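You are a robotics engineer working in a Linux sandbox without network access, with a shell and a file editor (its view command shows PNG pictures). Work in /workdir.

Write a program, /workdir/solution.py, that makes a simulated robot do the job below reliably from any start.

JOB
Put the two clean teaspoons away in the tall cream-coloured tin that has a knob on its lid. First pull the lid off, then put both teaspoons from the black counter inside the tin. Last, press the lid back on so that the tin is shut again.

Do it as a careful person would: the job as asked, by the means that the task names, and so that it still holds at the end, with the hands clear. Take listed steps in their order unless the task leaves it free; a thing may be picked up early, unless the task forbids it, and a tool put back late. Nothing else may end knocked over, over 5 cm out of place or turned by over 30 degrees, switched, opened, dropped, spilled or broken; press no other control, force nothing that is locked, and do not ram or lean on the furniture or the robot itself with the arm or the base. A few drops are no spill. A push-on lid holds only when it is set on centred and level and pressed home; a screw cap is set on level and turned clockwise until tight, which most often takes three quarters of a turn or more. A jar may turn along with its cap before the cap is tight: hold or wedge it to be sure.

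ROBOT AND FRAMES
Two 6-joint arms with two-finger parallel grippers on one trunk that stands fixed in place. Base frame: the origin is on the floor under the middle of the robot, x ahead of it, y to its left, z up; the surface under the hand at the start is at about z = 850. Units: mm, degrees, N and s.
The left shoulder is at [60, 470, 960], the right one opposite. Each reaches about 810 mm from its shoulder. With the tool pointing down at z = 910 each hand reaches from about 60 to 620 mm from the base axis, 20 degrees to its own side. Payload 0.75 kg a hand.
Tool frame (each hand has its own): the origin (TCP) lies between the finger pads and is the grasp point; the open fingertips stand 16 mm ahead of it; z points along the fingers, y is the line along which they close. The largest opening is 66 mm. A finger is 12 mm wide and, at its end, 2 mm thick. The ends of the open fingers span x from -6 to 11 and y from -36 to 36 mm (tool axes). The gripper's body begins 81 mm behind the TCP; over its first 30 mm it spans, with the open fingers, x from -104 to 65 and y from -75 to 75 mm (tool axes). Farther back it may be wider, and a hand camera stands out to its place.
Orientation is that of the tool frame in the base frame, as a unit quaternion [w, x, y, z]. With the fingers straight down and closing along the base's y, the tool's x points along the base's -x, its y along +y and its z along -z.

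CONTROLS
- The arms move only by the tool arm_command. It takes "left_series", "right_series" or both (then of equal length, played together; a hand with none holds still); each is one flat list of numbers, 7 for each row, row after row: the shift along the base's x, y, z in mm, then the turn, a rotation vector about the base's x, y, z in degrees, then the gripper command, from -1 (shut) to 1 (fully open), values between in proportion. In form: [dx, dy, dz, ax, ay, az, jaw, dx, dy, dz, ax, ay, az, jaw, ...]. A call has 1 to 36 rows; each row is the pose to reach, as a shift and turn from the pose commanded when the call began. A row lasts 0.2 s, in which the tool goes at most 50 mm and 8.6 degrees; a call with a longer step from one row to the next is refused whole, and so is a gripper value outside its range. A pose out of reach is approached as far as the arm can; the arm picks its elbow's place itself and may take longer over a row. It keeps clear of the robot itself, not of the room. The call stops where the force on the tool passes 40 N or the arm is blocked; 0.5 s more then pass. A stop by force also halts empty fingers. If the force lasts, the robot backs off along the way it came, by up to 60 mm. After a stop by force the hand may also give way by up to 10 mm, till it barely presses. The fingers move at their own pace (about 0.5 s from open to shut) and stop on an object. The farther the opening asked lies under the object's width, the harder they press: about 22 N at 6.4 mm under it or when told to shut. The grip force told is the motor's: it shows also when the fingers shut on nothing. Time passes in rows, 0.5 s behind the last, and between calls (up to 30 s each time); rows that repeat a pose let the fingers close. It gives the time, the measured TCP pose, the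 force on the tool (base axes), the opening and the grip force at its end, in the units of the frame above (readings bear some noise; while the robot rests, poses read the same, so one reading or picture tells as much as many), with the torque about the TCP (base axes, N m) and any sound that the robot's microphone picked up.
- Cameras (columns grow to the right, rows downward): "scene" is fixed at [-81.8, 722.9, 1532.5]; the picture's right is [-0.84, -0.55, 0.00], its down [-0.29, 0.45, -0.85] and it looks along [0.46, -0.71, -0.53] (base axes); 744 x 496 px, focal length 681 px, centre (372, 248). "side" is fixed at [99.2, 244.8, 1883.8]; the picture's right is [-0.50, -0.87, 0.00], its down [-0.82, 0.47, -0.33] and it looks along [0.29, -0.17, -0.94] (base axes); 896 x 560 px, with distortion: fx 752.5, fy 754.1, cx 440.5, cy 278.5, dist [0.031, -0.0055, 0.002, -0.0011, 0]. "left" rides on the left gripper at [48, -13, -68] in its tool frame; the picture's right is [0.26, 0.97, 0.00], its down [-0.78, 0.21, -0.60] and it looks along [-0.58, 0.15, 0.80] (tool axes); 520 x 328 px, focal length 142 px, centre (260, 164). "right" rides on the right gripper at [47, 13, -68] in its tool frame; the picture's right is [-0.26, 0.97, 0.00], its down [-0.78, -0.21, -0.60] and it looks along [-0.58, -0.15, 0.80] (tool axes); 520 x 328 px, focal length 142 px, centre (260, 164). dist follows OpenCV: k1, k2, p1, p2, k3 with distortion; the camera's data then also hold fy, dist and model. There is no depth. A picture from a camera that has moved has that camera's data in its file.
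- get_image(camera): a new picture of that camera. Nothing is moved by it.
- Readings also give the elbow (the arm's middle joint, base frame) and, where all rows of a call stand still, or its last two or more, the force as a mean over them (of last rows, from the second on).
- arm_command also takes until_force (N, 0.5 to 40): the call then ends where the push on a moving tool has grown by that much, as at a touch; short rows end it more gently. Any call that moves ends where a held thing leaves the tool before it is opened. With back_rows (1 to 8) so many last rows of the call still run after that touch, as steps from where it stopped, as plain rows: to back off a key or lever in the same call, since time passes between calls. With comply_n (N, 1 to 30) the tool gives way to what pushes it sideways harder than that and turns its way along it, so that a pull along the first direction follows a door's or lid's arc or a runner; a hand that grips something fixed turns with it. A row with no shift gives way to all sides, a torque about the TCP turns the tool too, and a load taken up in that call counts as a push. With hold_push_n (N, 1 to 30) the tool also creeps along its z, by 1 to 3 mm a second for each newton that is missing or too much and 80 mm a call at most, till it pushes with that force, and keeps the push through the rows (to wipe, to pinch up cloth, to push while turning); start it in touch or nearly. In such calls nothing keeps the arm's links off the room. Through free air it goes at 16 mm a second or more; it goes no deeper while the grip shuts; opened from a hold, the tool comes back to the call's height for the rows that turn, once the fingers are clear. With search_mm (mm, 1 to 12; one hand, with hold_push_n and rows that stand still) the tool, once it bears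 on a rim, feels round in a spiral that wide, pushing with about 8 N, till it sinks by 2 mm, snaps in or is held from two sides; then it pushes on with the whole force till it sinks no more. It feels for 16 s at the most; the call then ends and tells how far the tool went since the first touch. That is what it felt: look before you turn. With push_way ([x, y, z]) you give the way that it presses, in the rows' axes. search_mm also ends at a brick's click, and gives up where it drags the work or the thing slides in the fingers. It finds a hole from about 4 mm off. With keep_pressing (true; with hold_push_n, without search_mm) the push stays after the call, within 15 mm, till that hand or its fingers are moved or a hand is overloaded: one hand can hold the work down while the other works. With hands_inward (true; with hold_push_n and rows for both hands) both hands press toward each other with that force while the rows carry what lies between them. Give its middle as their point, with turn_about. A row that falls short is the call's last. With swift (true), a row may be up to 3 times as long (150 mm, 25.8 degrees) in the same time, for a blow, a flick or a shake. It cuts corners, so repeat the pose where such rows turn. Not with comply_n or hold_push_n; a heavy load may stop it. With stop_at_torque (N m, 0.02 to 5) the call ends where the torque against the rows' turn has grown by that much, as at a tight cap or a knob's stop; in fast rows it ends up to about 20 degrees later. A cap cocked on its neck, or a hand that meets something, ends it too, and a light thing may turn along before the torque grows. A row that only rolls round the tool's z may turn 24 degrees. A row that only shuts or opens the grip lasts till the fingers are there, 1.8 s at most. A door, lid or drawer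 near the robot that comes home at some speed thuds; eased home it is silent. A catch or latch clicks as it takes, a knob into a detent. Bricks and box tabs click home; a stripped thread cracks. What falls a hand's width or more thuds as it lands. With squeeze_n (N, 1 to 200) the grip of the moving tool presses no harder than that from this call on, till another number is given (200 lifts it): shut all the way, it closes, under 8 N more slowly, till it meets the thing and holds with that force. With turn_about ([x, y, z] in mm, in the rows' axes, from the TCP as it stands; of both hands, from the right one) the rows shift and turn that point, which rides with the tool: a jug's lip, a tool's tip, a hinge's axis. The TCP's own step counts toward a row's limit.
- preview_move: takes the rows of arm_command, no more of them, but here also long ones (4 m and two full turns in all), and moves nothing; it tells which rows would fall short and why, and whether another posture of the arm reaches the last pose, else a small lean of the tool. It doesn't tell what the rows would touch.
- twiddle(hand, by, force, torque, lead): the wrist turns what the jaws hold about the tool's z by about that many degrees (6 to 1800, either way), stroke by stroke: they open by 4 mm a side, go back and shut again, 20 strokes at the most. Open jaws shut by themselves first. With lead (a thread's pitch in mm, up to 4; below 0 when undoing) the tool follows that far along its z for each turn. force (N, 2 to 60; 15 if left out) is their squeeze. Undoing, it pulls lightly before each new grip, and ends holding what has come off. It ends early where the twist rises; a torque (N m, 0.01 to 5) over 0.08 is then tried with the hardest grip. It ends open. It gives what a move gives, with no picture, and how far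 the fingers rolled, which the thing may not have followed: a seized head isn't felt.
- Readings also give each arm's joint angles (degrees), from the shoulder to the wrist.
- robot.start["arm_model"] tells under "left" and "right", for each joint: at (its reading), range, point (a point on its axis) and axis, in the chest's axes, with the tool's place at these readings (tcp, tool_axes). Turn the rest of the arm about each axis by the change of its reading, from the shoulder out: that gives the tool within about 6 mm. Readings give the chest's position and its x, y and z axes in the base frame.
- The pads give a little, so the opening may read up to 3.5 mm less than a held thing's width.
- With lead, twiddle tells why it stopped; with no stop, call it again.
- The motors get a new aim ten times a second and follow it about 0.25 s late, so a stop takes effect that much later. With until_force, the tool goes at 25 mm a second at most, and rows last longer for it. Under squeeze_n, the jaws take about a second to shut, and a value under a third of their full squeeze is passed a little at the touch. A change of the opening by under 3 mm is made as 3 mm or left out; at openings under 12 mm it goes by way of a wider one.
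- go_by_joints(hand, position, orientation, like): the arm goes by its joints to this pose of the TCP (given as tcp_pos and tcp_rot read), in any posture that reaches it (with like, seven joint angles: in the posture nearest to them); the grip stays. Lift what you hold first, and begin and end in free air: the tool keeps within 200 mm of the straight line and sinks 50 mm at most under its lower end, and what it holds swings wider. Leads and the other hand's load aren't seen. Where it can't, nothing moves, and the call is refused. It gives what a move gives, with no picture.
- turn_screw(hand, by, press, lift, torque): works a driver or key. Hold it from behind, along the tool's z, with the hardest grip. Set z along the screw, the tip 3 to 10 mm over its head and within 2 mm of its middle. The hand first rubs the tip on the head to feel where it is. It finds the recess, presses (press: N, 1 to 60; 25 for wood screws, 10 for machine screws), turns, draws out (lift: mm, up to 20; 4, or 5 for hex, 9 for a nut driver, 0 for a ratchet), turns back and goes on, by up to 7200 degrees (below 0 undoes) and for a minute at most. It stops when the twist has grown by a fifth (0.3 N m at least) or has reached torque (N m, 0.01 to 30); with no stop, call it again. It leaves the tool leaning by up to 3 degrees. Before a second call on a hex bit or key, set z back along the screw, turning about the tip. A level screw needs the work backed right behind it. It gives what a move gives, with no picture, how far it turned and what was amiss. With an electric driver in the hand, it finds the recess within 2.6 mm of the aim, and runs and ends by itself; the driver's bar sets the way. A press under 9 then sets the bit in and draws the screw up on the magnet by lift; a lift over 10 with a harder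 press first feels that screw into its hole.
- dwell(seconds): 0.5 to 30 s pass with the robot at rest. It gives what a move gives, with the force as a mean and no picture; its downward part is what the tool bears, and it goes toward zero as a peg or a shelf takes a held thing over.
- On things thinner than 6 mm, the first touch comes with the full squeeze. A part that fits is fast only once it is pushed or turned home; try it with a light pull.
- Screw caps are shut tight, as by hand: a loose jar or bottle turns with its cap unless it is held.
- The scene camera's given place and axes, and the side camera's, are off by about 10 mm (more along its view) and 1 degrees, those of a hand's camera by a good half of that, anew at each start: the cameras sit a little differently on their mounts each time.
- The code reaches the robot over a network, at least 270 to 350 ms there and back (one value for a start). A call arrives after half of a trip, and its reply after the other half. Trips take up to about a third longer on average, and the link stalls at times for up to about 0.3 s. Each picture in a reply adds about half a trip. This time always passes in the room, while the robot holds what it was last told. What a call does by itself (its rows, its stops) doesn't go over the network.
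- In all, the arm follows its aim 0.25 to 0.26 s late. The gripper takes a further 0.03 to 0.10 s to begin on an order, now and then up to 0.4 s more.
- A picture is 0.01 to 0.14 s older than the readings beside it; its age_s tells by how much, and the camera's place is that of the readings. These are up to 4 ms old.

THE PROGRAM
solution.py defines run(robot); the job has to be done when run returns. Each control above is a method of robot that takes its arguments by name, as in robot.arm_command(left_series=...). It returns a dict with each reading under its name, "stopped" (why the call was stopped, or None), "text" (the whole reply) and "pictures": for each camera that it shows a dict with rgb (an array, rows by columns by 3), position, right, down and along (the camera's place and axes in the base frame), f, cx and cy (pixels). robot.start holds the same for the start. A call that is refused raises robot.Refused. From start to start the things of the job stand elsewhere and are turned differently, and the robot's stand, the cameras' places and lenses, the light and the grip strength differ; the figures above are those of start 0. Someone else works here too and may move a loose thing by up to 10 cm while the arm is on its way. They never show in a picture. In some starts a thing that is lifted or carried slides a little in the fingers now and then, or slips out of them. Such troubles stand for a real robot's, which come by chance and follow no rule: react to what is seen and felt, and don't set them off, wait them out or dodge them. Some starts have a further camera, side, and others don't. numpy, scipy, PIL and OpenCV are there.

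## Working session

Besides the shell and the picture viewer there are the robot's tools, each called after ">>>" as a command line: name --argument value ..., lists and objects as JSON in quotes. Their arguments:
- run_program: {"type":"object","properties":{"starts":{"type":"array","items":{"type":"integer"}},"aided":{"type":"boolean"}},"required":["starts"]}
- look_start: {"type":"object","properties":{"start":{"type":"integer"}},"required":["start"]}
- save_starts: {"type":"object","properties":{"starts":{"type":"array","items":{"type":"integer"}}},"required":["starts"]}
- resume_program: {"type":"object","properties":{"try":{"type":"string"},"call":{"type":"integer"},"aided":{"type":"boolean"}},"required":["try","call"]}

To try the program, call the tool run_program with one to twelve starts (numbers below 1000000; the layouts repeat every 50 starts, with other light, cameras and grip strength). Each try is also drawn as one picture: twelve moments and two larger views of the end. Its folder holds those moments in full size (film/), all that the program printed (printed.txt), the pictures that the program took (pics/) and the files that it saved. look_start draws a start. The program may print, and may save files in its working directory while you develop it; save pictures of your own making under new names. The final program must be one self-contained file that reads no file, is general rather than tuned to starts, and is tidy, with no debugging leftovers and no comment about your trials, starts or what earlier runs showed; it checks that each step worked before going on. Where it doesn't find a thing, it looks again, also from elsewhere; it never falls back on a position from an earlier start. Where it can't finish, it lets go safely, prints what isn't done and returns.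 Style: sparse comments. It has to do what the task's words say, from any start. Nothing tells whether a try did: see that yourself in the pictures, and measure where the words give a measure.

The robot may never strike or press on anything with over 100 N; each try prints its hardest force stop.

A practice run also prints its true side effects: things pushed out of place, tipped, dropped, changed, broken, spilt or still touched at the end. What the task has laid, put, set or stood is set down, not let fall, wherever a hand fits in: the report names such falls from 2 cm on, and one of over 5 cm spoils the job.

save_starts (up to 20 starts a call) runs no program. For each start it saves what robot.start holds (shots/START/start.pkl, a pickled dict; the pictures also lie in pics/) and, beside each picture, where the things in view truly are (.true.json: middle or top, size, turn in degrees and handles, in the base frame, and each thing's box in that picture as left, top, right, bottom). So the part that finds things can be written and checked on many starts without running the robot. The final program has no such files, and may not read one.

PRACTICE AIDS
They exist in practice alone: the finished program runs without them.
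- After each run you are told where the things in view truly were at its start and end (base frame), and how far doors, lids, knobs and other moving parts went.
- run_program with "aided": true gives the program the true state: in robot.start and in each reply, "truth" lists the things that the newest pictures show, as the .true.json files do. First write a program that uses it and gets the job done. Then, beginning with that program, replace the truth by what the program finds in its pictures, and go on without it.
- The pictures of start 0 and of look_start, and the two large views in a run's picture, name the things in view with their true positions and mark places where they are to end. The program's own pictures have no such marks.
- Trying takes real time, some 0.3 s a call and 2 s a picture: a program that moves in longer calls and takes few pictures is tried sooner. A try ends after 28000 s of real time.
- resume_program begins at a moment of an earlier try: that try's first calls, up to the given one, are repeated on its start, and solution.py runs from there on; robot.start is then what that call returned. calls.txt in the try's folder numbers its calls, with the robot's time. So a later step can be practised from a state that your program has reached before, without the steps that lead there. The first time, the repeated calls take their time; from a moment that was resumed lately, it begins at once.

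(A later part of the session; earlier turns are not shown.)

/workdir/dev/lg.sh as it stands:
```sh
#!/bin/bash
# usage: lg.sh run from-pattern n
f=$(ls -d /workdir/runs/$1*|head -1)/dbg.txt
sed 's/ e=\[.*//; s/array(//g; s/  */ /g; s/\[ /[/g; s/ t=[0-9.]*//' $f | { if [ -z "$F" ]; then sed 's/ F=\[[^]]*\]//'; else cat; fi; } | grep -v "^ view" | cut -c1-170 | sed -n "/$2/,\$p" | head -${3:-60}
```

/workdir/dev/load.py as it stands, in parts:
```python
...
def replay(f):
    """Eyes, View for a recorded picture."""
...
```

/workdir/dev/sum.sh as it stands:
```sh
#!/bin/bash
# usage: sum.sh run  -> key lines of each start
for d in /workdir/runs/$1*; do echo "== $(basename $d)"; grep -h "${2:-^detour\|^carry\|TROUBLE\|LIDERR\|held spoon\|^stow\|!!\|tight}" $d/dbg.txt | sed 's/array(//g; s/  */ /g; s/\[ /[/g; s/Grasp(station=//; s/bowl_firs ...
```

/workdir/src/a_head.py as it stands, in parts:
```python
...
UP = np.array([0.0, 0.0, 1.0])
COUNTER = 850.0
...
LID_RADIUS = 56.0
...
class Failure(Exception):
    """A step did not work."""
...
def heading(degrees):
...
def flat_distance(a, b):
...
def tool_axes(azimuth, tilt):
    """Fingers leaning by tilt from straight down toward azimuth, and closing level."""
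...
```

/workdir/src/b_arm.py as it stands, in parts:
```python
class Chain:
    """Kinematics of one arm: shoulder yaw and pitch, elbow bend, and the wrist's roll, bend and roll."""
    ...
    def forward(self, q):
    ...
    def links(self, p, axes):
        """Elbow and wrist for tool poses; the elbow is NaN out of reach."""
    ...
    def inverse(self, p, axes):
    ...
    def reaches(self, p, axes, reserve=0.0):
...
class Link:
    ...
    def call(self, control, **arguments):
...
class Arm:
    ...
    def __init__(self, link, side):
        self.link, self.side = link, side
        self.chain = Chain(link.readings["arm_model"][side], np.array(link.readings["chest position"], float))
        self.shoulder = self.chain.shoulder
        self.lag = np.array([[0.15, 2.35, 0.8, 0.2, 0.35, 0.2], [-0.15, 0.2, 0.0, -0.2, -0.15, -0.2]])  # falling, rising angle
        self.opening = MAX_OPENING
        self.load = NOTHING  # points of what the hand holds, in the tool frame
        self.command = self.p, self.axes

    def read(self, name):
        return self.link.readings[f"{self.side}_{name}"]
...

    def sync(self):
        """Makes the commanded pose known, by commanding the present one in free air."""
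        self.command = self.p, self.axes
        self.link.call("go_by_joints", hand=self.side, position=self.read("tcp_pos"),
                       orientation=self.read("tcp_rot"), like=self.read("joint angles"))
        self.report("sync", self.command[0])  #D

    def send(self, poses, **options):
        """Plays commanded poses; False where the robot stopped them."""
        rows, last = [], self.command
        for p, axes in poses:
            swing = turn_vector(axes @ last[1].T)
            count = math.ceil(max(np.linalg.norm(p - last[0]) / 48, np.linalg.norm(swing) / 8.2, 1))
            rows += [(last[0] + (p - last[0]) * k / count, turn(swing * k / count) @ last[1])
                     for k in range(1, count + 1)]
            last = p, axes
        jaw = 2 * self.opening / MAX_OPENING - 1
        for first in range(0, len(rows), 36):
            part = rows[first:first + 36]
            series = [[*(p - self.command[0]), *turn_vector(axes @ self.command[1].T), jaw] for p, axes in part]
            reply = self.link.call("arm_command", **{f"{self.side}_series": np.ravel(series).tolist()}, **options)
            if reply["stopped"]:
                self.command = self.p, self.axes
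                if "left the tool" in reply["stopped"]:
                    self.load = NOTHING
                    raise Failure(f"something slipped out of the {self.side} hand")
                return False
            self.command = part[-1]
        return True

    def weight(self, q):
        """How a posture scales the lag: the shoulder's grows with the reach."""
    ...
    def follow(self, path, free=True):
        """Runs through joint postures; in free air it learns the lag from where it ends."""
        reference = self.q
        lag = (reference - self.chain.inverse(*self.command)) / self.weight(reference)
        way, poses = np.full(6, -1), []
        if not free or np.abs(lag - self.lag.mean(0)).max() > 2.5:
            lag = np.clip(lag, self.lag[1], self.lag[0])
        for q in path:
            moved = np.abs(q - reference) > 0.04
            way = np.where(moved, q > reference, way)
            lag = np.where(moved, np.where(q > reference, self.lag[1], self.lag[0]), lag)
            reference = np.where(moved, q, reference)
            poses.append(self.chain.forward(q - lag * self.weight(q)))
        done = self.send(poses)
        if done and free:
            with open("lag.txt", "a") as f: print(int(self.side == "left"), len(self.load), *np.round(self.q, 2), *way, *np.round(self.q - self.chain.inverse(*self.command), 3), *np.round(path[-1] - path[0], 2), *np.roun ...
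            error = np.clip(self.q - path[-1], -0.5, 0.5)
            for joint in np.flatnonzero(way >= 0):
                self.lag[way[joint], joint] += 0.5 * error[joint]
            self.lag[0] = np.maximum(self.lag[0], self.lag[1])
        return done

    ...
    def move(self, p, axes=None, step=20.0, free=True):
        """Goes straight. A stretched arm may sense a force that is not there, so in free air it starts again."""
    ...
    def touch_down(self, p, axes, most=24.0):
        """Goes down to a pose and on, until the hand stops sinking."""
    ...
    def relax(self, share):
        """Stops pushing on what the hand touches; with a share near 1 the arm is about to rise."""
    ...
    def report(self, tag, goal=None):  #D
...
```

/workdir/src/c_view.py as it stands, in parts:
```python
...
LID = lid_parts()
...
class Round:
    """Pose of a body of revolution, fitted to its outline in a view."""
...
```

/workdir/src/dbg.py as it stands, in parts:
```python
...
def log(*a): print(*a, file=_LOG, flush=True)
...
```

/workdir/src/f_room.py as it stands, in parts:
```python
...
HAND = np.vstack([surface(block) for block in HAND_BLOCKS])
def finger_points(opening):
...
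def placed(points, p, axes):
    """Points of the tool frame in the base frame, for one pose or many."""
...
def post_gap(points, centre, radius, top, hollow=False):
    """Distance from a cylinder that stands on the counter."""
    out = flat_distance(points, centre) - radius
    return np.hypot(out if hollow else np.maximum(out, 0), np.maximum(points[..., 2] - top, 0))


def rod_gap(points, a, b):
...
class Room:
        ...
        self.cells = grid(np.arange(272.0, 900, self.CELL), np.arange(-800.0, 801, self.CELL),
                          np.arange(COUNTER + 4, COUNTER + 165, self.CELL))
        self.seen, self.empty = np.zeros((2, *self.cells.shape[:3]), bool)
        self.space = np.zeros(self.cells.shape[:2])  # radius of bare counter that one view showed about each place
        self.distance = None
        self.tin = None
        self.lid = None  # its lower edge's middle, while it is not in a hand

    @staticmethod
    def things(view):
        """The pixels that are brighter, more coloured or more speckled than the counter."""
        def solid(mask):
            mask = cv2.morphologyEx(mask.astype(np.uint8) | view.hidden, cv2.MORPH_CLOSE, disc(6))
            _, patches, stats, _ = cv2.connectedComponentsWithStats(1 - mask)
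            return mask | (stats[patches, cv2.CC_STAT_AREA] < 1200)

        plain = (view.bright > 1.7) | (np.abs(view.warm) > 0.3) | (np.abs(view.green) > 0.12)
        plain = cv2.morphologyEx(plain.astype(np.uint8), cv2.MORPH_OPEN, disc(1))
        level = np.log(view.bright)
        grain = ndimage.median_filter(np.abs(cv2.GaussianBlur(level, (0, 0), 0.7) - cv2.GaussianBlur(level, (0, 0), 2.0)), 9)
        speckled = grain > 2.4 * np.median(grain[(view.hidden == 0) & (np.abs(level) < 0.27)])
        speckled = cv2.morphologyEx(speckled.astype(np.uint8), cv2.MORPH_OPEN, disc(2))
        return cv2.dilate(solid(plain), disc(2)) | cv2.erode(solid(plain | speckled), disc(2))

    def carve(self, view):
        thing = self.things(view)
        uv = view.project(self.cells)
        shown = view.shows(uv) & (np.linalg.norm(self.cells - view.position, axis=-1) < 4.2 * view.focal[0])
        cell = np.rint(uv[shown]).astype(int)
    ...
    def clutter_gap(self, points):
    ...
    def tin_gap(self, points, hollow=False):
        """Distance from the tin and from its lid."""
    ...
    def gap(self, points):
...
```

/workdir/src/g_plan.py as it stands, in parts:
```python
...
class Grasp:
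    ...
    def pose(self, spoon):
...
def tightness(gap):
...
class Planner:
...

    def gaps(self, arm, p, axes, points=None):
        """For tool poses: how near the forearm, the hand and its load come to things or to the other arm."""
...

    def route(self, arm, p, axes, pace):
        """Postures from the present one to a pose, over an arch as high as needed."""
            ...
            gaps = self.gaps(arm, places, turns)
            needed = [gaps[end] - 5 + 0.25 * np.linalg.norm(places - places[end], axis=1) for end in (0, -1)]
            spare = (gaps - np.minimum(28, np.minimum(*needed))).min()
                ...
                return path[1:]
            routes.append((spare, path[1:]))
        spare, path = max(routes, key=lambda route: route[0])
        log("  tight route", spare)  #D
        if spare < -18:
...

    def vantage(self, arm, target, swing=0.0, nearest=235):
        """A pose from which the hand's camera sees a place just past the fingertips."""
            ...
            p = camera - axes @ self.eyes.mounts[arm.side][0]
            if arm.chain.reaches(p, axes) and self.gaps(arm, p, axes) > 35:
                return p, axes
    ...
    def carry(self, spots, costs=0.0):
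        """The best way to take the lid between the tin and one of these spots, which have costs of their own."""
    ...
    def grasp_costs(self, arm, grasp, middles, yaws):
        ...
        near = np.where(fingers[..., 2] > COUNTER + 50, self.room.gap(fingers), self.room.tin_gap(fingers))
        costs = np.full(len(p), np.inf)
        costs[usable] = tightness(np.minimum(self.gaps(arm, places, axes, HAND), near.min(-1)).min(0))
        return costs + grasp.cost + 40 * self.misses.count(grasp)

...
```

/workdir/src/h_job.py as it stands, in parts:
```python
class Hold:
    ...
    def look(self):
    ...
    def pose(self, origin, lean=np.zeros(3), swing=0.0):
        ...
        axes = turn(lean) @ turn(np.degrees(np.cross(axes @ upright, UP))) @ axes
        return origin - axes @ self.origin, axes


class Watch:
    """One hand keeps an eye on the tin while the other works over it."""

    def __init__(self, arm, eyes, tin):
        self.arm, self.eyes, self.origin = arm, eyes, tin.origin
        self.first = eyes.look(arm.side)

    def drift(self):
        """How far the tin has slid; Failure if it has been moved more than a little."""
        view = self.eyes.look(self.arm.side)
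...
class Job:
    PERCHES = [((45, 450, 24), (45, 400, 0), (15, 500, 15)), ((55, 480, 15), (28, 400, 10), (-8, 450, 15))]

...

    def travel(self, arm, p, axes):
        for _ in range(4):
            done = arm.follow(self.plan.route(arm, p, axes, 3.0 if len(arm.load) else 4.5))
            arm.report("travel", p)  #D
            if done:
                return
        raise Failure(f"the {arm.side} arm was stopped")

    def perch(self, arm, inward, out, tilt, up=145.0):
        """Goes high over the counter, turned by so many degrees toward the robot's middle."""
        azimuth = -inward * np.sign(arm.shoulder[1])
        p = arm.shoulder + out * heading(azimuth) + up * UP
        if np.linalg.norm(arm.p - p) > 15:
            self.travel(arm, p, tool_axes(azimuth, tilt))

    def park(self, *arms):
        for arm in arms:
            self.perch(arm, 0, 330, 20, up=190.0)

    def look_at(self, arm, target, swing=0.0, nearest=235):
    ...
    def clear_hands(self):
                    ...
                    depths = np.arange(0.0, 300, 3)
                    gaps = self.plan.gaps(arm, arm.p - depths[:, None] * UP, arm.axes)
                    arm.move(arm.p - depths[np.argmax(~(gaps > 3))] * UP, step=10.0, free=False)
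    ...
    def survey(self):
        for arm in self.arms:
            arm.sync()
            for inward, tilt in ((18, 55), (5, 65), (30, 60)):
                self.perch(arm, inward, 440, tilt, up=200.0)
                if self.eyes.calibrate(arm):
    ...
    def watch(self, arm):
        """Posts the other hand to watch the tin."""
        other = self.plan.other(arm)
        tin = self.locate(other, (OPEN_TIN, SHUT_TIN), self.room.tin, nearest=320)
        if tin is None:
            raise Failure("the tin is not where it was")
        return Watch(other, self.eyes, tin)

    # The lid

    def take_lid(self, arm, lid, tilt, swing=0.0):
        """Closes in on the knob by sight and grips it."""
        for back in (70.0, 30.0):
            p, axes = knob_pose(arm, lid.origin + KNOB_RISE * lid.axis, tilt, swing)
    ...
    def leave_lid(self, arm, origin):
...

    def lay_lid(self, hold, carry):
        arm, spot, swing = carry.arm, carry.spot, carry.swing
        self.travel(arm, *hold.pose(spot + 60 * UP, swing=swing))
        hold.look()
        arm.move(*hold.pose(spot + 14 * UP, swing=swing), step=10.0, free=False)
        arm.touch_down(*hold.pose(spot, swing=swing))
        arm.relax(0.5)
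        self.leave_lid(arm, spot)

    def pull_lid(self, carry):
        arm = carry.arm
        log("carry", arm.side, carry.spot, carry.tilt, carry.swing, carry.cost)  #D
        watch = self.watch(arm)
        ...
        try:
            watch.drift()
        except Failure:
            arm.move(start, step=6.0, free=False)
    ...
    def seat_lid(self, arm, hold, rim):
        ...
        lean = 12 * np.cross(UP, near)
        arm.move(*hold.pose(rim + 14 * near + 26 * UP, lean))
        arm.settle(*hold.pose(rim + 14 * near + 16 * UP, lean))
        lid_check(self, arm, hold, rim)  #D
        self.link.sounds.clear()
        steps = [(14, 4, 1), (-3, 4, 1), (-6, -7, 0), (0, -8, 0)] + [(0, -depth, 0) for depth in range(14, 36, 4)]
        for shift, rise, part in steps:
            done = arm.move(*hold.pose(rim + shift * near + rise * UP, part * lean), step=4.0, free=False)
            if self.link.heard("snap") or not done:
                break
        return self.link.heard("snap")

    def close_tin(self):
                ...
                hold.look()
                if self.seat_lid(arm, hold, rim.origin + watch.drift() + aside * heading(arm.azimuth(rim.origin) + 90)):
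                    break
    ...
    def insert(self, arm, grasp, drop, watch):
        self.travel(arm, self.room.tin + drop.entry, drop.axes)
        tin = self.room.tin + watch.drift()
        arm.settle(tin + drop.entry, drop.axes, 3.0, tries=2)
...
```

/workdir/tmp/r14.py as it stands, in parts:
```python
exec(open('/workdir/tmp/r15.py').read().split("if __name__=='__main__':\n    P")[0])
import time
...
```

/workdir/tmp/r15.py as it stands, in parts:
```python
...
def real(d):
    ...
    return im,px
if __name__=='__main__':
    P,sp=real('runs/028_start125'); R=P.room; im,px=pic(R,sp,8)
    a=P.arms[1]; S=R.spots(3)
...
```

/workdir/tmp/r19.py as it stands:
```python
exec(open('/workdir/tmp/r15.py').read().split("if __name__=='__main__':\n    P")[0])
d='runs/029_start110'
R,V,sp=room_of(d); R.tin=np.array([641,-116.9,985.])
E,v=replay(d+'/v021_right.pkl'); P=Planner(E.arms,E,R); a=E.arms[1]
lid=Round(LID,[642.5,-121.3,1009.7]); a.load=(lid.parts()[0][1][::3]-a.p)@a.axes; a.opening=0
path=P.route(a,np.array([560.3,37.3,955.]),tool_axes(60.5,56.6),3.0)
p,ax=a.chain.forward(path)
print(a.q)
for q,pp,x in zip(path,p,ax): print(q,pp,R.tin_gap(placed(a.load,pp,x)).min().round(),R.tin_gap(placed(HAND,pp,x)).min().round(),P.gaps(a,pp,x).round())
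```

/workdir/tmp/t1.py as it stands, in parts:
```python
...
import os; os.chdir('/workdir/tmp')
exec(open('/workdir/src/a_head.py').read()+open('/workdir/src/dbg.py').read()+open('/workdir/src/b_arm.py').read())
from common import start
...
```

```bash
cd /workdir && python3 - <<'EOF'
p='src/f_room.py'; s=open(p).read()
s=s.replace('''    """Distance from a cylinder that stands on the counter."""
    out = flat_distance(points, centre) - radius
    return np.hypot(out if hollow else np.maximum(out, 0), np.maximum(points[..., 2] - top, 0))
''','''    """Distance from a cylinder that stands on the counter; below zero inside it."""
    out, above = flat_distance(points, centre) - radius, points[..., 2] - top
    out = np.abs(out) if hollow else out
    return np.hypot(np.maximum(out, 0), np.maximum(above, 0)) + np.minimum(np.maximum(out, above), 0)
''')
open(p,'w').write(s)

p='src/g_plan.py'; s=open(p).read()
a=s.index("    def gaps("); b=s.index("    def route(")
s=s[:a]+'''    def arm_gap(self, arm, points):
        """Distance from the other arm."""
        other = self.other(arm)
        elbow, wrist = other.chain.links(other.p, other.axes)
        return np.minimum(rod_gap(points, elbow, wrist) - 55, rod_gap(points, wrist, other.p - 50 * other.axes[:, 2]) - 90)

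    def gaps(self, arm, p, axes):
        """For tool poses: how near the forearm, the hand and its load each come to each kind of obstacle."""
        elbow, wrist = arm.chain.links(p, axes)
        gaps = [self.room.gap(0.3 * elbow + 0.7 * wrist) - 40]
        for part in (HAND, np.vstack([finger_points(arm.opening), arm.load])):
            points = placed(part, p, axes)
            gaps += [gap.min(-1) for gap in (self.room.clutter_gap(points), self.room.tin_gap(points),
                                             points[..., 2] - COUNTER, self.arm_gap(arm, points))]
        return np.stack(gaps, -1)

'''+s[b:]
s=s.replace("needed = [gaps[end] - 5 + 0.25 * np.linalg.norm(places - places[end], axis=1) for end in (0, -1)]",
 "needed = [gaps[end] - 5 + 0.25 * np.linalg.norm(places - places[end], axis=1)[:, None] for end in (0, -1)]")
s=s.replace("self.gaps(arm, p, axes) > 35:","self.gaps(arm, p, axes).min() > 35:")
s=s.replace('''        costs = np.full(len(p), np.inf)
        costs[usable] = tightness(np.minimum(self.gaps(arm, places, axes, HAND), near.min(-1)).min(0))
''','''        hand = placed(HAND, places, axes)
        near = np.minimum(near.min(-1), np.minimum(self.room.gap(hand), hand[..., 2] - COUNTER).min(-1))
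        costs = np.full(len(p), np.inf)
        costs[usable] = tightness(near.min(0))
''')
s=s.replace('''        log("  tight route", spare)  #D''','''        log("  tight route", spare, self.gaps(arm, *arm.chain.forward(path)).min(0).clip(max=99).round().tolist())  #D''')
open(p,'w').write(s)

p='src/b_arm.py'; s=open(p).read()
s=s.replace('''        self.command = self.p, self.axes

    def read(''','''        self.command, self.in_step = (self.p, self.axes), False

    def read(''')
a=s.index("    def sync("); b=s.index("    def send(")
s=s[:a]+'''    def sync(self):
        """Makes the commanded pose known again, by commanding one in which the arm stays where it is."""
        p, axes = self.chain.forward(self.q - self.lag.mean(0) * self.weight(self.q))
        x, y, z, w = Rotation.from_matrix(axes @ self.chain.skew.T).as_quat().tolist()
        with contextlib.suppress(self.link.robot.Refused):
            reply = self.link.call("go_by_joints", hand=self.side, position=p.tolist(), orientation=[w, x, y, z],
                                   like=self.read("joint angles"))
            self.command, self.in_step = (p, axes), not reply["stopped"]
        self.report("sync", self.command[0])  #D

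'''+s[b:]
s=s.replace('''                self.command = self.p, self.axes
                if "left the tool"''','''                self.command, self.in_step = (self.p, self.axes), False
                if "left the tool"''')
s=s.replace("        if done and free:\n","        if done and free and self.in_step:\n")
open(p,'w').write(s)

p='src/h_job.py'; s=open(p).read()
s=s.replace('''        for _ in range(4):
            done = arm.follow(''','''        other = self.plan.other(arm)
        if not len(other.load) and self.plan.arm_gap(arm, placed(np.vstack([HAND, arm.load]), p, axes)).min() < 25:
            log("  make way")  #D
            self.go(other, *self.perch_pose(other, *self.PARKED))
        self.go(arm, p, axes)

    def go(self, arm, p, axes):
        for _ in range(4):
            if not arm.in_step:
                arm.sync()
            done = arm.follow(''')
s=s.replace('''    def perch(self, arm, inward, out, tilt, up=145.0):
        """Goes high over the counter, turned by so many degrees toward the robot's middle."""
        azimuth = -inward * np.sign(arm.shoulder[1])
        p = arm.shoulder + out * heading(azimuth) + up * UP
        if np.linalg.norm(arm.p - p) > 15:
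            self.travel(arm, p, tool_axes(azimuth, tilt))

    def park(self, *arms):
        for arm in arms:
            self.perch(arm, 0, 330, 20, up=190.0)
''','''    @staticmethod
    def perch_pose(arm, inward, out, tilt, up=145.0):
        """A pose high over the counter, turned by so many degrees toward the robot's middle."""
        azimuth = -inward * np.sign(arm.shoulder[1])
        return arm.shoulder + out * heading(azimuth) + up * UP, tool_axes(azimuth, tilt)

    def perch(self, arm, *place):
        p, axes = self.perch_pose(arm, *place)
        if np.linalg.norm(arm.p - p) > 15:
            self.travel(arm, p, axes)

    def park(self, *arms):
        for arm in arms:
            self.perch(arm, *self.PARKED)
''')
s=s.replace("    PERCHES = [","    PARKED = 0, 330, 20, 190\n    PERCHES = [")
s=s.replace("self.perch(arm, inward, 440, tilt, up=200.0)","self.perch(arm, inward, 440, tilt, 200)")
s=s.replace('''            arm.sync()
            for inward, tilt''','''            for inward, tilt''')
s=s.replace("gaps = self.plan.gaps(arm, arm.p - depths[:, None] * UP, arm.axes)","gaps = self.plan.gaps(arm, arm.p - depths[:, None] * UP, arm.axes).min(1)")
s=s.replace('''        self.arm, self.eyes, self.origin = arm, eyes, tin.origin
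        self.first = eyes.look(arm.side)
''','''        self.arm, self.eyes, self.origin = arm, eyes, tin.origin
        self.post = arm.p, arm.axes
        self.first = eyes.look(arm.side)
''')
s=s.replace('''        return Watch(other, self.eyes, tin)
''','''        return Watch(other, self.eyes, tin)

    def drift(self, watch):
        if np.linalg.norm(watch.arm.p - watch.post[0]) > 10:
            self.go(watch.arm, *watch.post)
        return watch.drift()
''')
s=s.replace("            watch.drift()\n","            self.drift(watch)\n").replace("rim.origin + watch.drift() + aside","rim.origin + self.drift(watch) + aside").replace("self.room.tin + watch.drift()","self.room.tin + self.drift(watch)")
s=s.replace('''        return origin - axes @ self.origin, axes

''','''        return origin - axes @ self.origin, axes

    def resting(self, spot, swing):
        """The tool's pose with the lid on the counter: level, or on its near edge if only that is in reach."""
        for degrees in range(0, 31, 3):
            lean = -degrees * heading(self.arm.azimuth(spot) + swing + 90)
            p, axes = self.pose(spot + LID_RADIUS * math.sin(math.radians(degrees)) * UP, lean, swing)
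            if self.arm.chain.reaches(np.array([p, p + 60 * UP]), axes, reserve=0.6).all():
                return p, axes
        raise Failure("the lid has slid too far in the fingers")

''')
a=s.index("    def lay_lid("); b=s.index("    def pull_lid(")
s=s[:a]+'''    def lay_lid(self, hold, carry):
        arm = carry.arm
        p, axes = hold.resting(carry.spot, carry.swing)
        self.travel(arm, p + 60 * UP, axes)
        hold.look()
        p, axes = hold.resting(carry.spot, carry.swing)
        arm.move(p + 14 * UP, axes, 10.0, free=False)
        arm.touch_down(p, axes)
        arm.relax(0.5)
        self.leave_lid(arm, carry.spot)

'''+s[b:]
s=s.replace('''        arm.move(*hold.pose(rim + 14 * near + 26 * UP, lean))
''','''        steps = [(14, 4, 1), (-3, 4, 1), (-6, -7, 0), (0, -8, 0)] + [(0, -depth, 0) for depth in range(14, 36, 4)]
        poses = [hold.pose(rim + shift * near + rise * UP, part * lean) for shift, rise, part in steps]
        if not all(arm.chain.reaches(*pose, reserve=0.8) for pose in poses):
            raise Failure("the lid has slid too far in the fingers")
        arm.move(*hold.pose(rim + 14 * near + 26 * UP, lean))
''')
s=s.replace('''        steps = [(14, 4, 1), (-3, 4, 1), (-6, -7, 0), (0, -8, 0)] + [(0, -depth, 0) for depth in range(14, 36, 4)]
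        for shift, rise, part in steps:
            done = arm.move(*hold.pose(rim + shift * near + rise * UP, part * lean), step=4.0, free=False)
''','''        for pose in poses:
            done = arm.move(*pose, step=4.0, free=False)
''')
open(p,'w').write(s)
EOF
sed -i 's/P.gaps(a,pp,x).round()/P.gaps(a,pp,x).round().clip(max=99)/' tmp/r19.py; python3 tmp/r19.py | cut -c1-150; ./build.sh; dev/lg.sh 029_start112 '^stow left' 12
```

```text
stow left Grasp(station=45, bowl_first=True, lean=24) 57.00264349645177
[82] r travel p=[486.4 -204.9 1126.3] err=[-1.5 4. -1.9] tilt=35.7 w=66.1
 = tea [601.4 -118.6 988.7] [0.8 0.8] 1.0 111 ('err', [-4.6, 2.4, 4.2]), 0)
[85] l travel p=[430.7 248.2 964.5] err=[0.5 1.4 -1.4] tilt=23.5 w=66.1
 = spoon [463.3 196.6 850.7] 271 1.0 ('err', [3.3, -3.4]), 1)
[87] l move p=[465.5 226.5 898.8] err=[2.8 -2.6 2.2] tilt=23.9 w=32.0
 = spoon [447. 189.8 862.6] 266 0.23 ('err', [-69. , -54.2]), -8)
TROUBLE stow_spoon a teaspoon is not where it was
[89] l grip p=[465.7 226.2 899. ] err=None tilt=24.1 w=43.9
[90] l travel p=[390.3 470. 1154.6] err=[0.3 0. 4.4] tilt=20.9 w=43.9
[91] r grip p=[488.1 -202.8 1127.6] err=None tilt=36.1 w=66.1
[92] r travel p=[391.7 -470.7 1151.9] err=[1.7 -0.7 1.7] tilt=20.2 w=66.1Traceback (most recent call last):
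  File "/workdir/tmp/r19.py", line 6, in <module>
    path=P.route(a,np.array([560.3,37.3,955.]),tool_axes(60.5,56.6),3.0)
  File "/workdir/src/g_plan.py", line 141, in route
    raise Failure(f"no free way for the {arm.side} hand")
Failure: no free way for the right hand
```

>>> run_program --starts '[160,102,105,113,124,143]' --aided true

```text
start 160: the program ran to its end; ended at 553 s after 291 calls; force stops 0; side effects: none; picture: runs/030_start160/film.png
truly, at the start (base frame, mm): tea canister middle [639.0, -112.0, 917.0], turned 55.0 degrees; teaspoon middle [460.0, 200.0, 857.0], turned -90.0 degrees; teaspoon middle [480.0, -190.0, 857.0], turned -90.0 degrees; can of tomatoes middle [380.0, 0.0, 905.0], turned -90.0 degrees; ramekin middle [400.0, -360.0, 873.0], turned -90.0 degrees; lid middle [639.0, -112.0, 993.0], turned 55.0 degrees; garlic bulb middle [619.0, 519.0, 877.0], turned -90.0 degrees; garlic skin middle [608.0, 517.0, 866.0], turned -90.0 degrees; garlic skin middle [613.0, 506.0, 866.0], turned -90.0 degrees; garlic skin middle [615.0, 526.0, 866.0], turned -90.0 degrees; garlic skin middle [628.0, 507.0, 866.0], turned -90.0 degrees
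truly, at the end (base frame, mm): tea canister middle [641.0, -112.0, 917.0], turned 56.0 degrees; teaspoon middle [640.0, -103.0, 911.0], turned -27.0 degrees; teaspoon middle [641.0, -113.0, 906.0], turned -125.0 degrees; ramekin middle [400.0, -360.0, 873.0], turned -90.0 degrees; kitchen scale middle [440.0, -580.0, 859.0], turned -90.0 degrees; kitchen scale tare button middle [354.0, -635.0, 869.0], slid to -0.0 (shut 0.0, open 2.0); garlic bulb middle [619.0, 519.0, 877.0], turned -90.0 degrees; garlic skin middle [608.0, 517.0, 866.0], turned -90.0 degrees; garlic skin middle [613.0, 506.0, 866.0], turned -90.0 degrees; mortar middle [648.0, -412.0, 895.0], turned -90.0 degrees; garlic skin middle [615.0, 526.0, 866.0], turned -90.0 degrees; garlic skin middle [628.0, 507.0, 866.0], turned -90.0 degrees; garlic skin middle [629.0, 524.0, 866.0], turned -90.0 degrees; pestle middle [670.0, -620.0, 869.0], turned -65.0 degrees
truly, parts that move: kitchen scale tare button slides from 0 (shut) to 2 (open) mm: -0 at the start, -0 to -0 on the way, -0 at the end; dial turns from 0 (shut) to 355 (open) degrees: 0 at the start, 0 to 0 on the way, 0 at the end
  trouble: open_tin 63 no free way for the right hand
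  trouble: stow_spoon 155 something slipped out of the right hand
  trouble: close_tin 244 no free way for the right hand

start 102: the program ran to its end; ended at 368 s after 195 calls; force stops 0; side effects: none; picture: runs/030_start102/film.png
truly, at the start (base frame, mm): tea canister middle [550.0, 32.0, 917.0], turned 115.0 degrees; teaspoon middle [410.0, 350.0, 857.0], turned -90.0 degrees; teaspoon middle [430.0, -40.0, 857.0], turned -90.0 degrees; can of tomatoes middle [330.0, 150.0, 905.0], turned -90.0 degrees; kitchen scale tare button middle [304.0, -485.0, 869.0], slid to -0.0 (shut 0.0, open 2.0); kitchen scale middle [390.0, -430.0, 859.0], turned -90.0 degrees; lid middle [550.0, 32.0, 993.0], turned 115.0 degrees; ramekin middle [350.0, -210.0, 873.0], turned -90.0 degrees; pestle middle [620.0, -470.0, 869.0], turned -65.0 degrees; mortar middle [598.0, -262.0, 895.0], turned -90.0 degrees
truly, at the end (base frame, mm): tea canister middle [550.0, 31.0, 917.0], turned 114.0 degrees; teaspoon middle [561.0, 23.0, 916.0], turned 138.0 degrees; teaspoon middle [550.0, 30.0, 905.0], turned 63.0 degrees; kitchen scale middle [390.0, -430.0, 859.0], turned -90.0 degrees; pestle middle [620.0, -470.0, 869.0], turned -65.0 degrees; garlic bulb middle [569.0, 669.0, 877.0], turned -90.0 degrees; garlic skin middle [563.0, 656.0, 866.0], turned -90.0 degrees; garlic skin middle [558.0, 667.0, 866.0], turned -90.0 degrees; ramekin middle [350.0, -210.0, 873.0], turned -90.0 degrees; mortar middle [598.0, -262.0, 895.0], turned -90.0 degrees; garlic skin middle [578.0, 657.0, 866.0], turned -90.0 degrees; can of tomatoes middle [330.0, 150.0, 905.0], turned -90.0 degrees; induction plate middle [495.0, -810.0, 882.0], turned -90.0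 degrees
truly, parts that move: kitchen scale tare button slides from 0 (shut) to 2 (open) mm: -0 at the start, -0 to -0 on the way, -0 at the end; dial turns from 0 (shut) to 355 (open) degrees: 0 at the start, 0 to 0 on the way, 0 at the end

start 105: the program ran to its end; ended at 345 s after 183 calls; force stops 0; side effects: none; picture: runs/030_start105/film.png
truly, at the start (base frame, mm): tea canister middle [616.0, 98.0, 917.0], turned -171.0 degrees; teaspoon middle [410.0, 250.0, 857.0], turned -90.0 degrees; teaspoon middle [430.0, -140.0, 857.0], turned -90.0 degrees; can of tomatoes middle [330.0, 50.0, 905.0], turned -90.0 degrees; kitchen scale tare button middle [304.0, -585.0, 869.0], slid to -0.0 (shut 0.0, open 2.0); kitchen scale middle [390.0, -530.0, 859.0], turned -90.0 degrees; ramekin middle [350.0, -310.0, 873.0], turned -90.0 degrees; lid middle [616.0, 98.0, 993.0], turned -171.0 degrees; mortar middle [598.0, -362.0, 895.0], turned -90.0 degrees; pestle middle [620.0, -570.0, 869.0], turned -65.0 degrees
truly, at the end (base frame, mm): tea canister middle [617.0, 97.0, 917.0], turned -169.0 degrees; teaspoon middle [621.0, 100.0, 907.0], turned 119.0 degrees; teaspoon middle [610.0, 92.0, 908.0], turned 127.0 degrees; kitchen scale middle [390.0, -530.0, 859.0], turned -90.0 degrees; kitchen scale tare button middle [304.0, -585.0, 869.0], slid to -0.0 (shut 0.0, open 2.0); ramekin middle [350.0, -310.0, 873.0], turned -90.0 degrees; garlic bulb middle [569.0, 569.0, 877.0], turned -90.0 degrees; garlic skin middle [558.0, 567.0, 866.0], turned -90.0 degrees; garlic skin middle [563.0, 556.0, 866.0], turned -90.0 degrees; mortar middle [598.0, -362.0, 895.0], turned -90.0 degrees; garlic skin middle [578.0, 557.0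, 866.0], turned -90.0 degrees; garlic skin middle [579.0, 574.0, 866.0], turned -90.0 degrees; pestle middle [620.0, -570.0, 869.0], turned -65.0 degrees
truly, parts that move: kitchen scale tare button slides from 0 (shut) to 2 (open) mm: -0 at the start, -0 to -0 on the way, -0 at the end; left crockery cupboard door turns from 0 (shut) to 108 (open) degrees: 0 at the start, 0 to 0 on the way, 0 at the end; right crockery cupboard door turns from 0 (shut) to 108 (open) degrees: 0 at the start, 0 to 0 on the way, 0 at the end

start 113: the program ran to its end; ended at 364 s after 185 calls; force stops 0; side effects: none; picture: runs/030_start113/film.png
truly, at the start (base frame, mm): tea canister middle [629.0, 118.0, 917.0], turned -82.0 degrees; teaspoon middle [460.0, 200.0, 857.0], turned -90.0 degrees; teaspoon middle [480.0, -190.0, 857.0], turned -90.0 degrees; ramekin middle [400.0, -360.0, 873.0], turned -90.0 degrees; can of tomatoes middle [380.0, 0.0, 905.0], turned -90.0 degrees; kitchen scale tare button middle [354.0, -635.0, 869.0], slid to -0.0 (shut 0.0, open 2.0); kitchen scale middle [440.0, -580.0, 859.0], turned -90.0 degrees; lid middle [629.0, 118.0, 993.0], turned -82.0 degrees; mortar middle [648.0, -412.0, 895.0], turned -90.0 degrees
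truly, at the end (base frame, mm): tea canister middle [630.0, 119.0, 917.0], turned -82.0 degrees; teaspoon middle [640.0, 115.0, 913.0], turned 146.0 degrees; teaspoon middle [624.0, 95.0, 919.0], turned 53.0 degrees; ramekin middle [400.0, -360.0, 873.0], turned -90.0 degrees; kitchen scale middle [440.0, -580.0, 859.0], turned -90.0 degrees; kitchen scale tare button middle [354.0, -635.0, 869.0], slid to -0.0 (shut 0.0, open 2.0); garlic bulb middle [619.0, 519.0, 877.0], turned -90.0 degrees; garlic skin middle [608.0, 517.0, 866.0], turned -90.0 degrees; garlic skin middle [613.0, 506.0, 866.0], turned -90.0 degrees; mortar middle [648.0, -412.0, 895.0], turned -90.0 degrees; garlic skin middle [628.0, 507.0, 866.0], turned -90.0 degrees; garlic skin middle [629.0, 524.0, 866.0], turned -90.0 degrees; pestle middle [670.0, -620.0, 869.0], turned -65.0 degrees
truly, parts that move: kitchen scale tare button slides from 0 (shut) to 2 (open) mm: -0 at the start, -0 to -0 on the way, -0 at the end

start 124: the program ran to its end; ended at 445 s after 226 calls; force stops 0; side effects: none; picture: runs/030_start124/film.png
truly, at the start (base frame, mm): tea canister middle [625.0, -69.0, 917.0], turned -17.0 degrees; teaspoon middle [460.0, 150.0, 857.0], turned -90.0 degrees; teaspoon middle [480.0, -240.0, 857.0], turned -90.0 degrees; can of tomatoes middle [380.0, -50.0, 905.0], turned -90.0 degrees; lid middle [625.0, -69.0, 993.0], turned -17.0 degrees; ramekin middle [400.0, -410.0, 873.0], turned -90.0 degrees
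truly, at the end (base frame, mm): tea canister middle [626.0, -70.0, 917.0], turned -18.0 degrees; teaspoon middle [626.0, -70.0, 907.0], turned -69.0 degrees; teaspoon middle [632.0, -75.0, 907.0], turned 59.0 degrees; ramekin middle [400.0, -410.0, 873.0], turned -90.0 degrees; kitchen scale middle [440.0, -630.0, 859.0], turned -90.0 degrees; garlic bulb middle [619.0, 469.0, 877.0], turned -90.0 degrees; garlic skin middle [608.0, 467.0, 866.0], turned -90.0 degrees; garlic skin middle [613.0, 456.0, 866.0], turned -90.0 degrees; kitchen scale tare button middle [354.0, -685.0, 869.0], slid to -0.0 (shut 0.0, open 2.0); garlic skin middle [615.0, 476.0, 866.0], turned -90.0 degrees; garlic skin middle [628.0, 457.0, 866.0], turned -90.0 degrees; mortar middle [648.0, -462.0, 895.0], turned -90.0 degrees
truly, parts that move: kitchen scale tare button slides from 0 (shut) to 2 (open) mm: -0 at the start, -0 to -0 on the way, -0 at the end
  trouble: stow_spoon 122 a teaspoon is not where it was

start 143: the program ran to its end; ended at 342 s after 184 calls; force stops 0; side effects: none; picture: runs/030_start143/film.png
truly, at the start (base frame, mm): tea canister middle [574.0, -95.0, 917.0], turned -8.0 degrees; teaspoon middle [460.0, 200.0, 857.0], turned -90.0 degrees; teaspoon middle [480.0, -190.0, 857.0], turned -90.0 degrees; can of tomatoes middle [380.0, 0.0, 905.0], turned -90.0 degrees; lid middle [574.0, -95.0, 993.0], turned -8.0 degrees; ramekin middle [400.0, -360.0, 873.0], turned -90.0 degrees; garlic bulb middle [619.0, 519.0, 877.0], turned -90.0 degrees; garlic skin middle [608.0, 517.0, 866.0], turned -90.0 degrees; garlic skin middle [613.0, 506.0, 866.0], turned -90.0 degrees; garlic skin middle [615.0, 526.0, 866.0],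 turned -90.0 degrees; garlic skin middle [628.0, 507.0, 866.0], turned -90.0 degrees
truly, at the end (base frame, mm): tea canister middle [575.0, -97.0, 917.0], turned -7.0 degrees; teaspoon middle [568.0, -86.0, 913.0], turned -58.0 degrees; teaspoon middle [572.0, -95.0, 906.0], turned 35.0 degrees; ramekin middle [400.0, -360.0, 873.0], turned -90.0 degrees; kitchen scale middle [440.0, -580.0, 859.0], turned -90.0 degrees; kitchen scale tare button middle [354.0, -635.0, 869.0], slid to -0.0 (shut 0.0, open 2.0); garlic bulb middle [619.0, 519.0, 877.0], turned -90.0 degrees; garlic skin middle [608.0, 517.0, 866.0], turned -90.0 degrees; garlic skin middle [613.0, 506.0, 866.0], turned -90.0 degrees; garlic skin middle [615.0, 526.0, 866.0], turned -90.0 degrees; mortar middle [648.0, -412.0, 895.0], turned -90.0 degrees; garlic skin middle [628.0, 507.0, 866.0], turned -90.0 degrees; pestle middle [670.0, -620.0, 869.0], turned -65.0 degrees; lid middle [575.0, -97.0, 993.0], turned -5.0 degrees
truly, parts that move: kitchen scale tare button slides from 0 (shut) to 2 (open) mm: -0 at the start, -0 to -0 on the way, -0 at the end; left crockery cupboard door turns from 0 (shut) to 108 (open) degrees: 0 at the start, 0 to 0 on the way, 0 at the end; right crockery cupboard door turns from 0 (shut) to 108 (open) degrees: 0 at the start, 0 to 0 on the way, 0 at the end
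```

```bash
cd /workdir; dev/sum.sh 030 '^detour\|^carry\|TROUBLE\|LIDERR\|!!\|tight\|make way\|^stow' | head -120; dev/lg.sh 030_start160 '^carry' 36 | tail -18
```

```text
== 030_start102
carry left [608. 184. 850.] 48 -15 18.4
 !! pop 
 tight route -2.4 [99.0, 99.0, 86.0, 99.0, 18.0, 99.0, 36.0, 59.0, 42.0]
stow left 45, True, 24) 34.3
 make way
stow right 87, False, 12) 75.0
 tight route -4.8 [99.0, 23.0, 68.0, 99.0, 29.0, 51.0, 18.0, 81.0, 52.0]
carry left [611.6 179.8 850. ] 48 -15 2.2
 make way
 = LIDERR  -2.1 3.7 -1.4 tilt 7
 !! snap 
== 030_start105
carry left [680. 256. 850.] 48 0 20.5
 !! pop 
stow left 45, True, 12) 38.1
stow right 45, True, 12) 57.5
carry left [682.8 259. 850. ] 48 0 2.3
 = LIDERR  1.0 -4.7 -0.6 tilt 13
 !! snap 
== 030_start113
carry left [704. 280. 850.] 48 0 20.1
 !! pop 
stow left 45, True, 12) 37.2
stow right 45, True, 12) 73.0
carry left [707.9 278. 850. ] 48 0 2.2
 = LIDERR  -0.9 -1.5 0.5 tilt 10
 !! snap 
== 030_start124
carry right [680. -224. 850.] 54 0 35.7
 !! pop 
stow left 45, True, 36) 45.1
stow right 45, True, 12) 43.0
TROUBLE stow_spoon a teaspoon is not where it was
stow right 68, False, 0) 80.1
 tight route -0.2 [99.0, 45.0, 63.0, 99.0, 37.0, 19.0, 18.0, 77.0, 61.0]
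carry right [680.1 -226.7 850. ] 54 0 19.2
 = LIDERR  3.3 3.8 2.2 tilt 14
 !! snap 
== 030_start143
carry right [680. -248. 850.] 48 -15 46.9
 !! pop 
 tight route -8.0 [76.0, 20.0, 26.0, 97.0, 37.0, 36.0, 23.0, 59.0, 61.0]
 tight route -10.4 [72.0, 20.0, 33.0, 99.0, 80.0, 12.0, 24.0, 86.0, 72.0]
stow left 45, True, 36) 45.1
stow right 68, False, 12) 76.4
carry right [677.2 -240.6 850. ] 48 -15 46.7
 tight route -4.4 [63.0, 28.0, 24.0, 87.0, 48.0, 20.0, 16.0, 73.0, 39.0]
 tight route -13.2 [75.0, 15.0, 28.0, 98.0, 36.0, 29.0, 26.0, 57.0, 60.0]
 = LIDERR  2.3 1.1 4.1 tilt 13
 !! snap 
== 030_start160
carry right [632. -272. 850.] 48 -30 79.0
 tight route -24.0 [79.0, 43.0, 43.0, 99.0, 46.0, 4.0, 30.0, 57.0, 68.0]
TROUBLE open_tin no free way for the right hand
carry right [536. -8. 850.] 48 15 79.3
 !! snap 
 !! pop 
 make way
 tight route -6.2 [99.0, 27.0, 52.0, 99.0, 99.0, 14.0, 28.0, 99.0, 99.0]
stow left 45, True, 36) 61.2
stow right 45, True, 12) 38.1
 make way
 !!  stopped in row 4 (right hand): the held thing left the tool; the commanded pose is now the measured one
TROUBLE stow_spoon something slipped out of the right hand
stow right 45, True, 12) 38.1
 make way
 tight route -2.8 [99.0, 25.0, 61.0, 99.0, 99.0, 47.0, 18.0, 80.0, 99.0]
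carry right [534.8 -5.9 850. ] 54 15 60.9
 tight route -3.7 [76.0, 25.0, 52.0, 82.0, 27.0, 15.0, 24.0, 79.0, 38.0]
 tight route -25.6 [90.0, 19.0, 28.0, 99.0, -26.0, 40.0, 4.0, 69.0, 19.0]
 make way
TROUBLE close_tin no free way for the right hand
 tight route -2.0 [84.0, 37.0, 46.0, 98.0, 99.0, 29.0, 20.0, 95.0, 99.0]
carry right [533.6 -4.6 850. ] 54 15 60.8
 make way
 tight route -3.3 [76.0, 25.0, 53.0, 83.0, 99.0, 14.0, 25.0, 80.0, 99.0]
 tight route -8.7 [89.0, 19.0, 29.0, 99.0, 99.0, 25.0, 34.0, 70.0, 99.0]
 = LIDERR  1.3 -4.4 -0.9 tilt 13
 !! snap 
TROUBLE open_tin no free way for the right hand
[64] l grip p=[523.9 17.2 1104.2] err=None tilt=44.4 w=65.7
[65] l travel p=[389.6 469.3 1149.2] err=[-0.3 -0.8 -0.9] tilt=20.0 w=65.7
[66] r move p=[639.4 -119.4 1030.1] err=[-0.4 -0.2 -1.8] tilt=47.7 w=19.6
[67] r grip p=[639.7 -119.7 1031.5] err=None tilt=48.1 w=43.6
[68] r travel p=[391. -469.2 1151.8] err=[1.1 0.7 1.7] tilt=20.1 w=43.6
[69] r grip p=[390.2 -470.1 1151.5] err=None tilt=20.0 w=65.7
[70] r travel p=[578.5 -175.1 1065.1] err=[-0. -1.1 0.8] tilt=36.1 w=65.7
 = tea [640.3 -118.4 990.3] [2.1 -0.8] 0.95 178 ('err', [2.3, -6.4, 5.8]), 0)
carry right [536. -8. 850.] 48 15 79.3586957274757
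[72] l travel p=[522.8 18.9 1101.4] err=[-1.1 1.1 -3.2] tilt=43.9 w=65.7
 = tea [635.4 -112.6 985.4] [-0.5 -2.5] 0.98 153 ('err', [-2.6, -0.6, 0.9]), 0)
[75] r travel p=[575.9 -175.7 1062.2] err=[-1.8 -1.2 -2.1] tilt=35.6 w=65.7
 = tea [641.2 -117.9 990.1] [2. -0.9] 0.95 178 ('err', [3.2, -5.9, 5.6]), 0)
[77] r travel p=[596. -144.8 1070.9] err=[-1.1 -0.2 -2.6] tilt=47.3 w=65.7
 = lid [639.1 -118.6 975.6] [1. -1.7] 0.63 185 ('err', [1.1, -6.6, 3.6]), 0)
[79] r move p=[622.1 -132.5 1038.6] err=[0.9 -1.4 0.4] tilt=47.9 w=65.7
 = lid [640. -118.2 974.6] [-0.2 -2.8] 0.63 191 ('err', [2. , -6.2, 2.6]), 0)
```

```bash
cd /workdir && dev/sum.sh 030 'held spoon' | awk 'NR==1||/==/||(c++%2==0)' ; python3 - <<'EOF'
p='src/g_plan.py'; s=open(p).read()
a=s.index("    def route("); b=s.index("    def vantage(")
s=s[:a]+'''    def crowded(self, arm, p, axes):
        """Whether the other arm is near the way to a pose."""
        places, turns = arm.chain.forward(np.linspace(arm.q, arm.chain.inverse(p, axes), 8)[1:])
        points = placed(np.vstack([HAND, arm.load]), np.array([places, places + 80 * UP]), turns)
        return self.arm_gap(arm, points).min() < 20

    @staticmethod
    def raised(arm, q, height):
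        """A posture lifted to a height: straight up if that is in reach, else back toward the shoulder."""
        p, axes = arm.chain.forward(q)
        rise = max(height - p[2], 0.0)
        for back in (0.0, 0.25, 0.5):
            place = p + rise * (UP - back * heading(arm.azimuth(p)))
            if arm.chain.reaches(place, axes, reserve=1.0):
                return arm.chain.inverse(place, axes)
        return np.clip(q + rise * np.array([0, -0.1, 0, 0, 0.1, 0]), Chain.LOWEST - Chain.RESERVE, Chain.HIGHEST + Chain.RESERVE)

    def route(self, arm, p, axes, pace):
        """Postures from the present one to a pose, over an arch as high as needed."""
        start, goal, routes = arm.q, arm.chain.inverse(p, axes), []
        for height in (0, *range(960, 1300, 30)):
            corners = np.vstack([start, self.raised(arm, start, height), self.raised(arm, goal, height), goal])
            lengths = np.append(0, np.cumsum(np.abs(np.diff(corners, axis=0) / [1, 1, 1.4, 1.8, 1.8, 1.8]).max(1) + 1e-6))
            parts = np.linspace(0, 1, math.ceil(1.3 * lengths[-1] / pace) + 2)
            parts -= 0.42 * np.sin(2 * np.pi * parts) / (2 * np.pi)
            path = np.column_stack([np.interp(parts * lengths[-1], lengths, column) for column in corners.T])
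            places, turns = arm.chain.forward(path)
            gaps = self.gaps(arm, places, turns)
            needed = [gaps[end] - 5 + 0.25 * np.linalg.norm(places - places[end], axis=1)[:, None] for end in (0, -1)]
            spare = (gaps - np.minimum(28, np.minimum(*needed))).min()
            if spare >= 0:
                return path[1:]
            routes.append((spare - 0.01 * height, spare, path[1:]))
        _, spare, path = max(routes, key=lambda route: route[0])
        log("  tight route", spare, self.gaps(arm, *arm.chain.forward(path)).min(0).clip(max=99).round().tolist())  #D
        if spare < -18:
            raise Failure(f"no free way for the {arm.side} hand")
        return path

'''+s[b:]
s=s.replace("routes.append((spare - 0.01 * height, spare, path[1:]))\n        _, spare, path = max(routes, key=lambda route: route[0])","routes.append((spare, path[1:]))\n        spare, path = max(routes, key=lambda route: route[0] - 0.05 * len(route[1]))")
open(p,'w').write(s)
p='src/h_job.py'; s=open(p).read()
a=s.index("    def travel("); b=s.index("    def go(")
s=s[:a]+'''    def travel(self, arm, p, axes):
        if not arm.chain.reaches(p, axes, reserve=1.0):
            raise Failure(f"the {arm.side} hand cannot reach {np.round(p).tolist()}")
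        other = self.plan.other(arm)
        if not len(other.load) and self.plan.crowded(arm, p, axes):
            log("  make way")  #D
            self.go(other, *self.perch_pose(other, *self.PARKED))
        self.go(arm, p, axes)

'''+s[b:]
open(p,'w').write(s)
EOF
cat > tmp/r19.py <<'EOF'
exec(open('/workdir/tmp/r15.py').read().split("if __name__=='__main__':\n    P")[0])
log=print
d='runs/030_start160'
P,sp=real(d); R=P.room; R.tin=np.array([641,-117.9,985.])
E,v=replay(d+'/v021_right.pkl'); a=P.arms[1]
for k in ('tcp_pos','tcp_rot'): a.link.readings['right_'+k]=E.link.readings['right_'+k]
lid=Round(LID,a.p+[0,0,-45]); a.load=(lid.parts()[0][1][::3]-a.p)@a.axes; a.opening=0
for goal,sw in (([632,-272,950.],-30),([560,37,955.],15)):
  path=P.route(a,np.array(goal),tool_axes(a.azimuth(np.array(goal))+sw,48),3.0)
  p,ax=a.chain.forward(path)
  print(len(path))
  for q,pp,x in list(zip(path,p,ax))[::2]: print(pp,P.gaps(a,pp,x).round().clip(max=99))
EOF
python3 tmp/r19.py
```

```text
== 030_start102
 =  tilt 72 tip [3. 1.7 19. ] ('relerr', [2.4, -1.5, -1.9]), 72)
 =  tilt 71 tip [-9.2 -10.4 15.8] ('relerr', [-0.6, 1.7, 1.6]), 67)
== 030_start105
 =  tilt 72 tip [0.5 2.5 17.6] ('relerr', [1.5, -4.2, -0.4]), 78)
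 =  tilt 72 tip [1. 0.4 15.6] ('relerr', [5.1, 8.1, 0.8]), 107)
== 030_start113
 =  tilt 65 tip [-2.6 4.8 19.1] ('relerr', [1.3, -0.7, -0.8]), 65)
 =  tilt 59 tip [3.5 -0.2 8.4] ('relerr', [-1. , 14.6, 9.8]), 118)
== 030_start124
 =  tilt 72 tip [1.8 0.6 15.8] ('relerr', [2.5, 2.6, 2. ]), 112)
 =  tilt 65 tip [1.5 -1.2 15.7] ('relerr', [5.6, 9. , -6.3]), 68)
== 030_start143
 =  tilt 72 tip [-0.8 1. 14.7] ('relerr', [1.4, -2.1, -1.1]), 113)
 =  tilt 65 tip [0.6 0.1 15.2] ('relerr', [6.4, 2.3, -5. ]), 65)
== 030_start160
 =  tilt 58 tip [-2.2 4.9 20.1] ('relerr', [-1.8, -5.3, -3.3]), 130)
 =  tilt 72 tip [2.5 -0.3 18.8] ('relerr', [1.8, -1.2, 1. ]), 79)
21
[ 640.  -119.6 1059.5] [99. 99. 82. 99. 99. 99. 30. 99. 99.]
[ 639.9 -119.6 1074.8] [99. 99. 95. 99. 99. 99. 45. 99. 99.]
[ 640.8 -134.1 1077.8] [99. 99. 99. 99. 99. 99. 47. 99. 99.]
[ 641.8 -159.5 1075. ] [99. 99. 99. 99. 99. 99. 43. 99. 99.]
[ 641.4 -190.3 1073.6] [99. 99. 99. 99. 99. 99. 41. 99. 99.]
[ 639.  -223.4 1074.4] [99. 99. 99. 99. 99. 87. 44. 99. 99.]
[ 634.9 -255.2 1077.5] [99. 99. 99. 99. 99. 61. 56. 99. 99.]
[ 635.3 -272.8 1059.1] [99. 99. 99. 99. 99. 45. 55. 99. 99.]
[ 638.2 -273.3 1014.2] [99. 75. 67. 99. 99. 28. 47. 99. 99.]
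[ 636.3 -272.8  979.1] [94. 56. 49. 99. 99. 28. 46. 84. 99.]
[ 632. -272.  950.] [75. 44. 40. 96. 99. 28. 45. 55. 99.]
  tight route -1.3764090912462201 [92.0, 21.0, 19.0, 99.0, 99.0, 52.0, 29.0, 60.0, 99.0]
13
[ 640.  -119.6 1059. ] [99. 99. 81. 99. 99. 99. 29. 99. 99.]
[ 639.9 -119.6 1075. ] [99. 99. 95. 99. 99. 99. 45. 99. 99.]
[ 613.   -76.1 1078.6] [99. 99. 98. 99. 99. 99. 48. 99. 99.]
[ 563.9  -12.5 1078.9] [99. 98. 99. 99. 99. 87. 53. 99. 99.]
[ 546.1   24.1 1044.4] [99. 58. 86. 99. 99. 69. 64. 99. 99.]
[555.4  33.5 991.5] [99. 24. 36. 99. 99. 54. 59. 96. 99.]
[560.  37. 955.] [92. 21. 19. 99. 99. 57. 44. 60. 99.]
```

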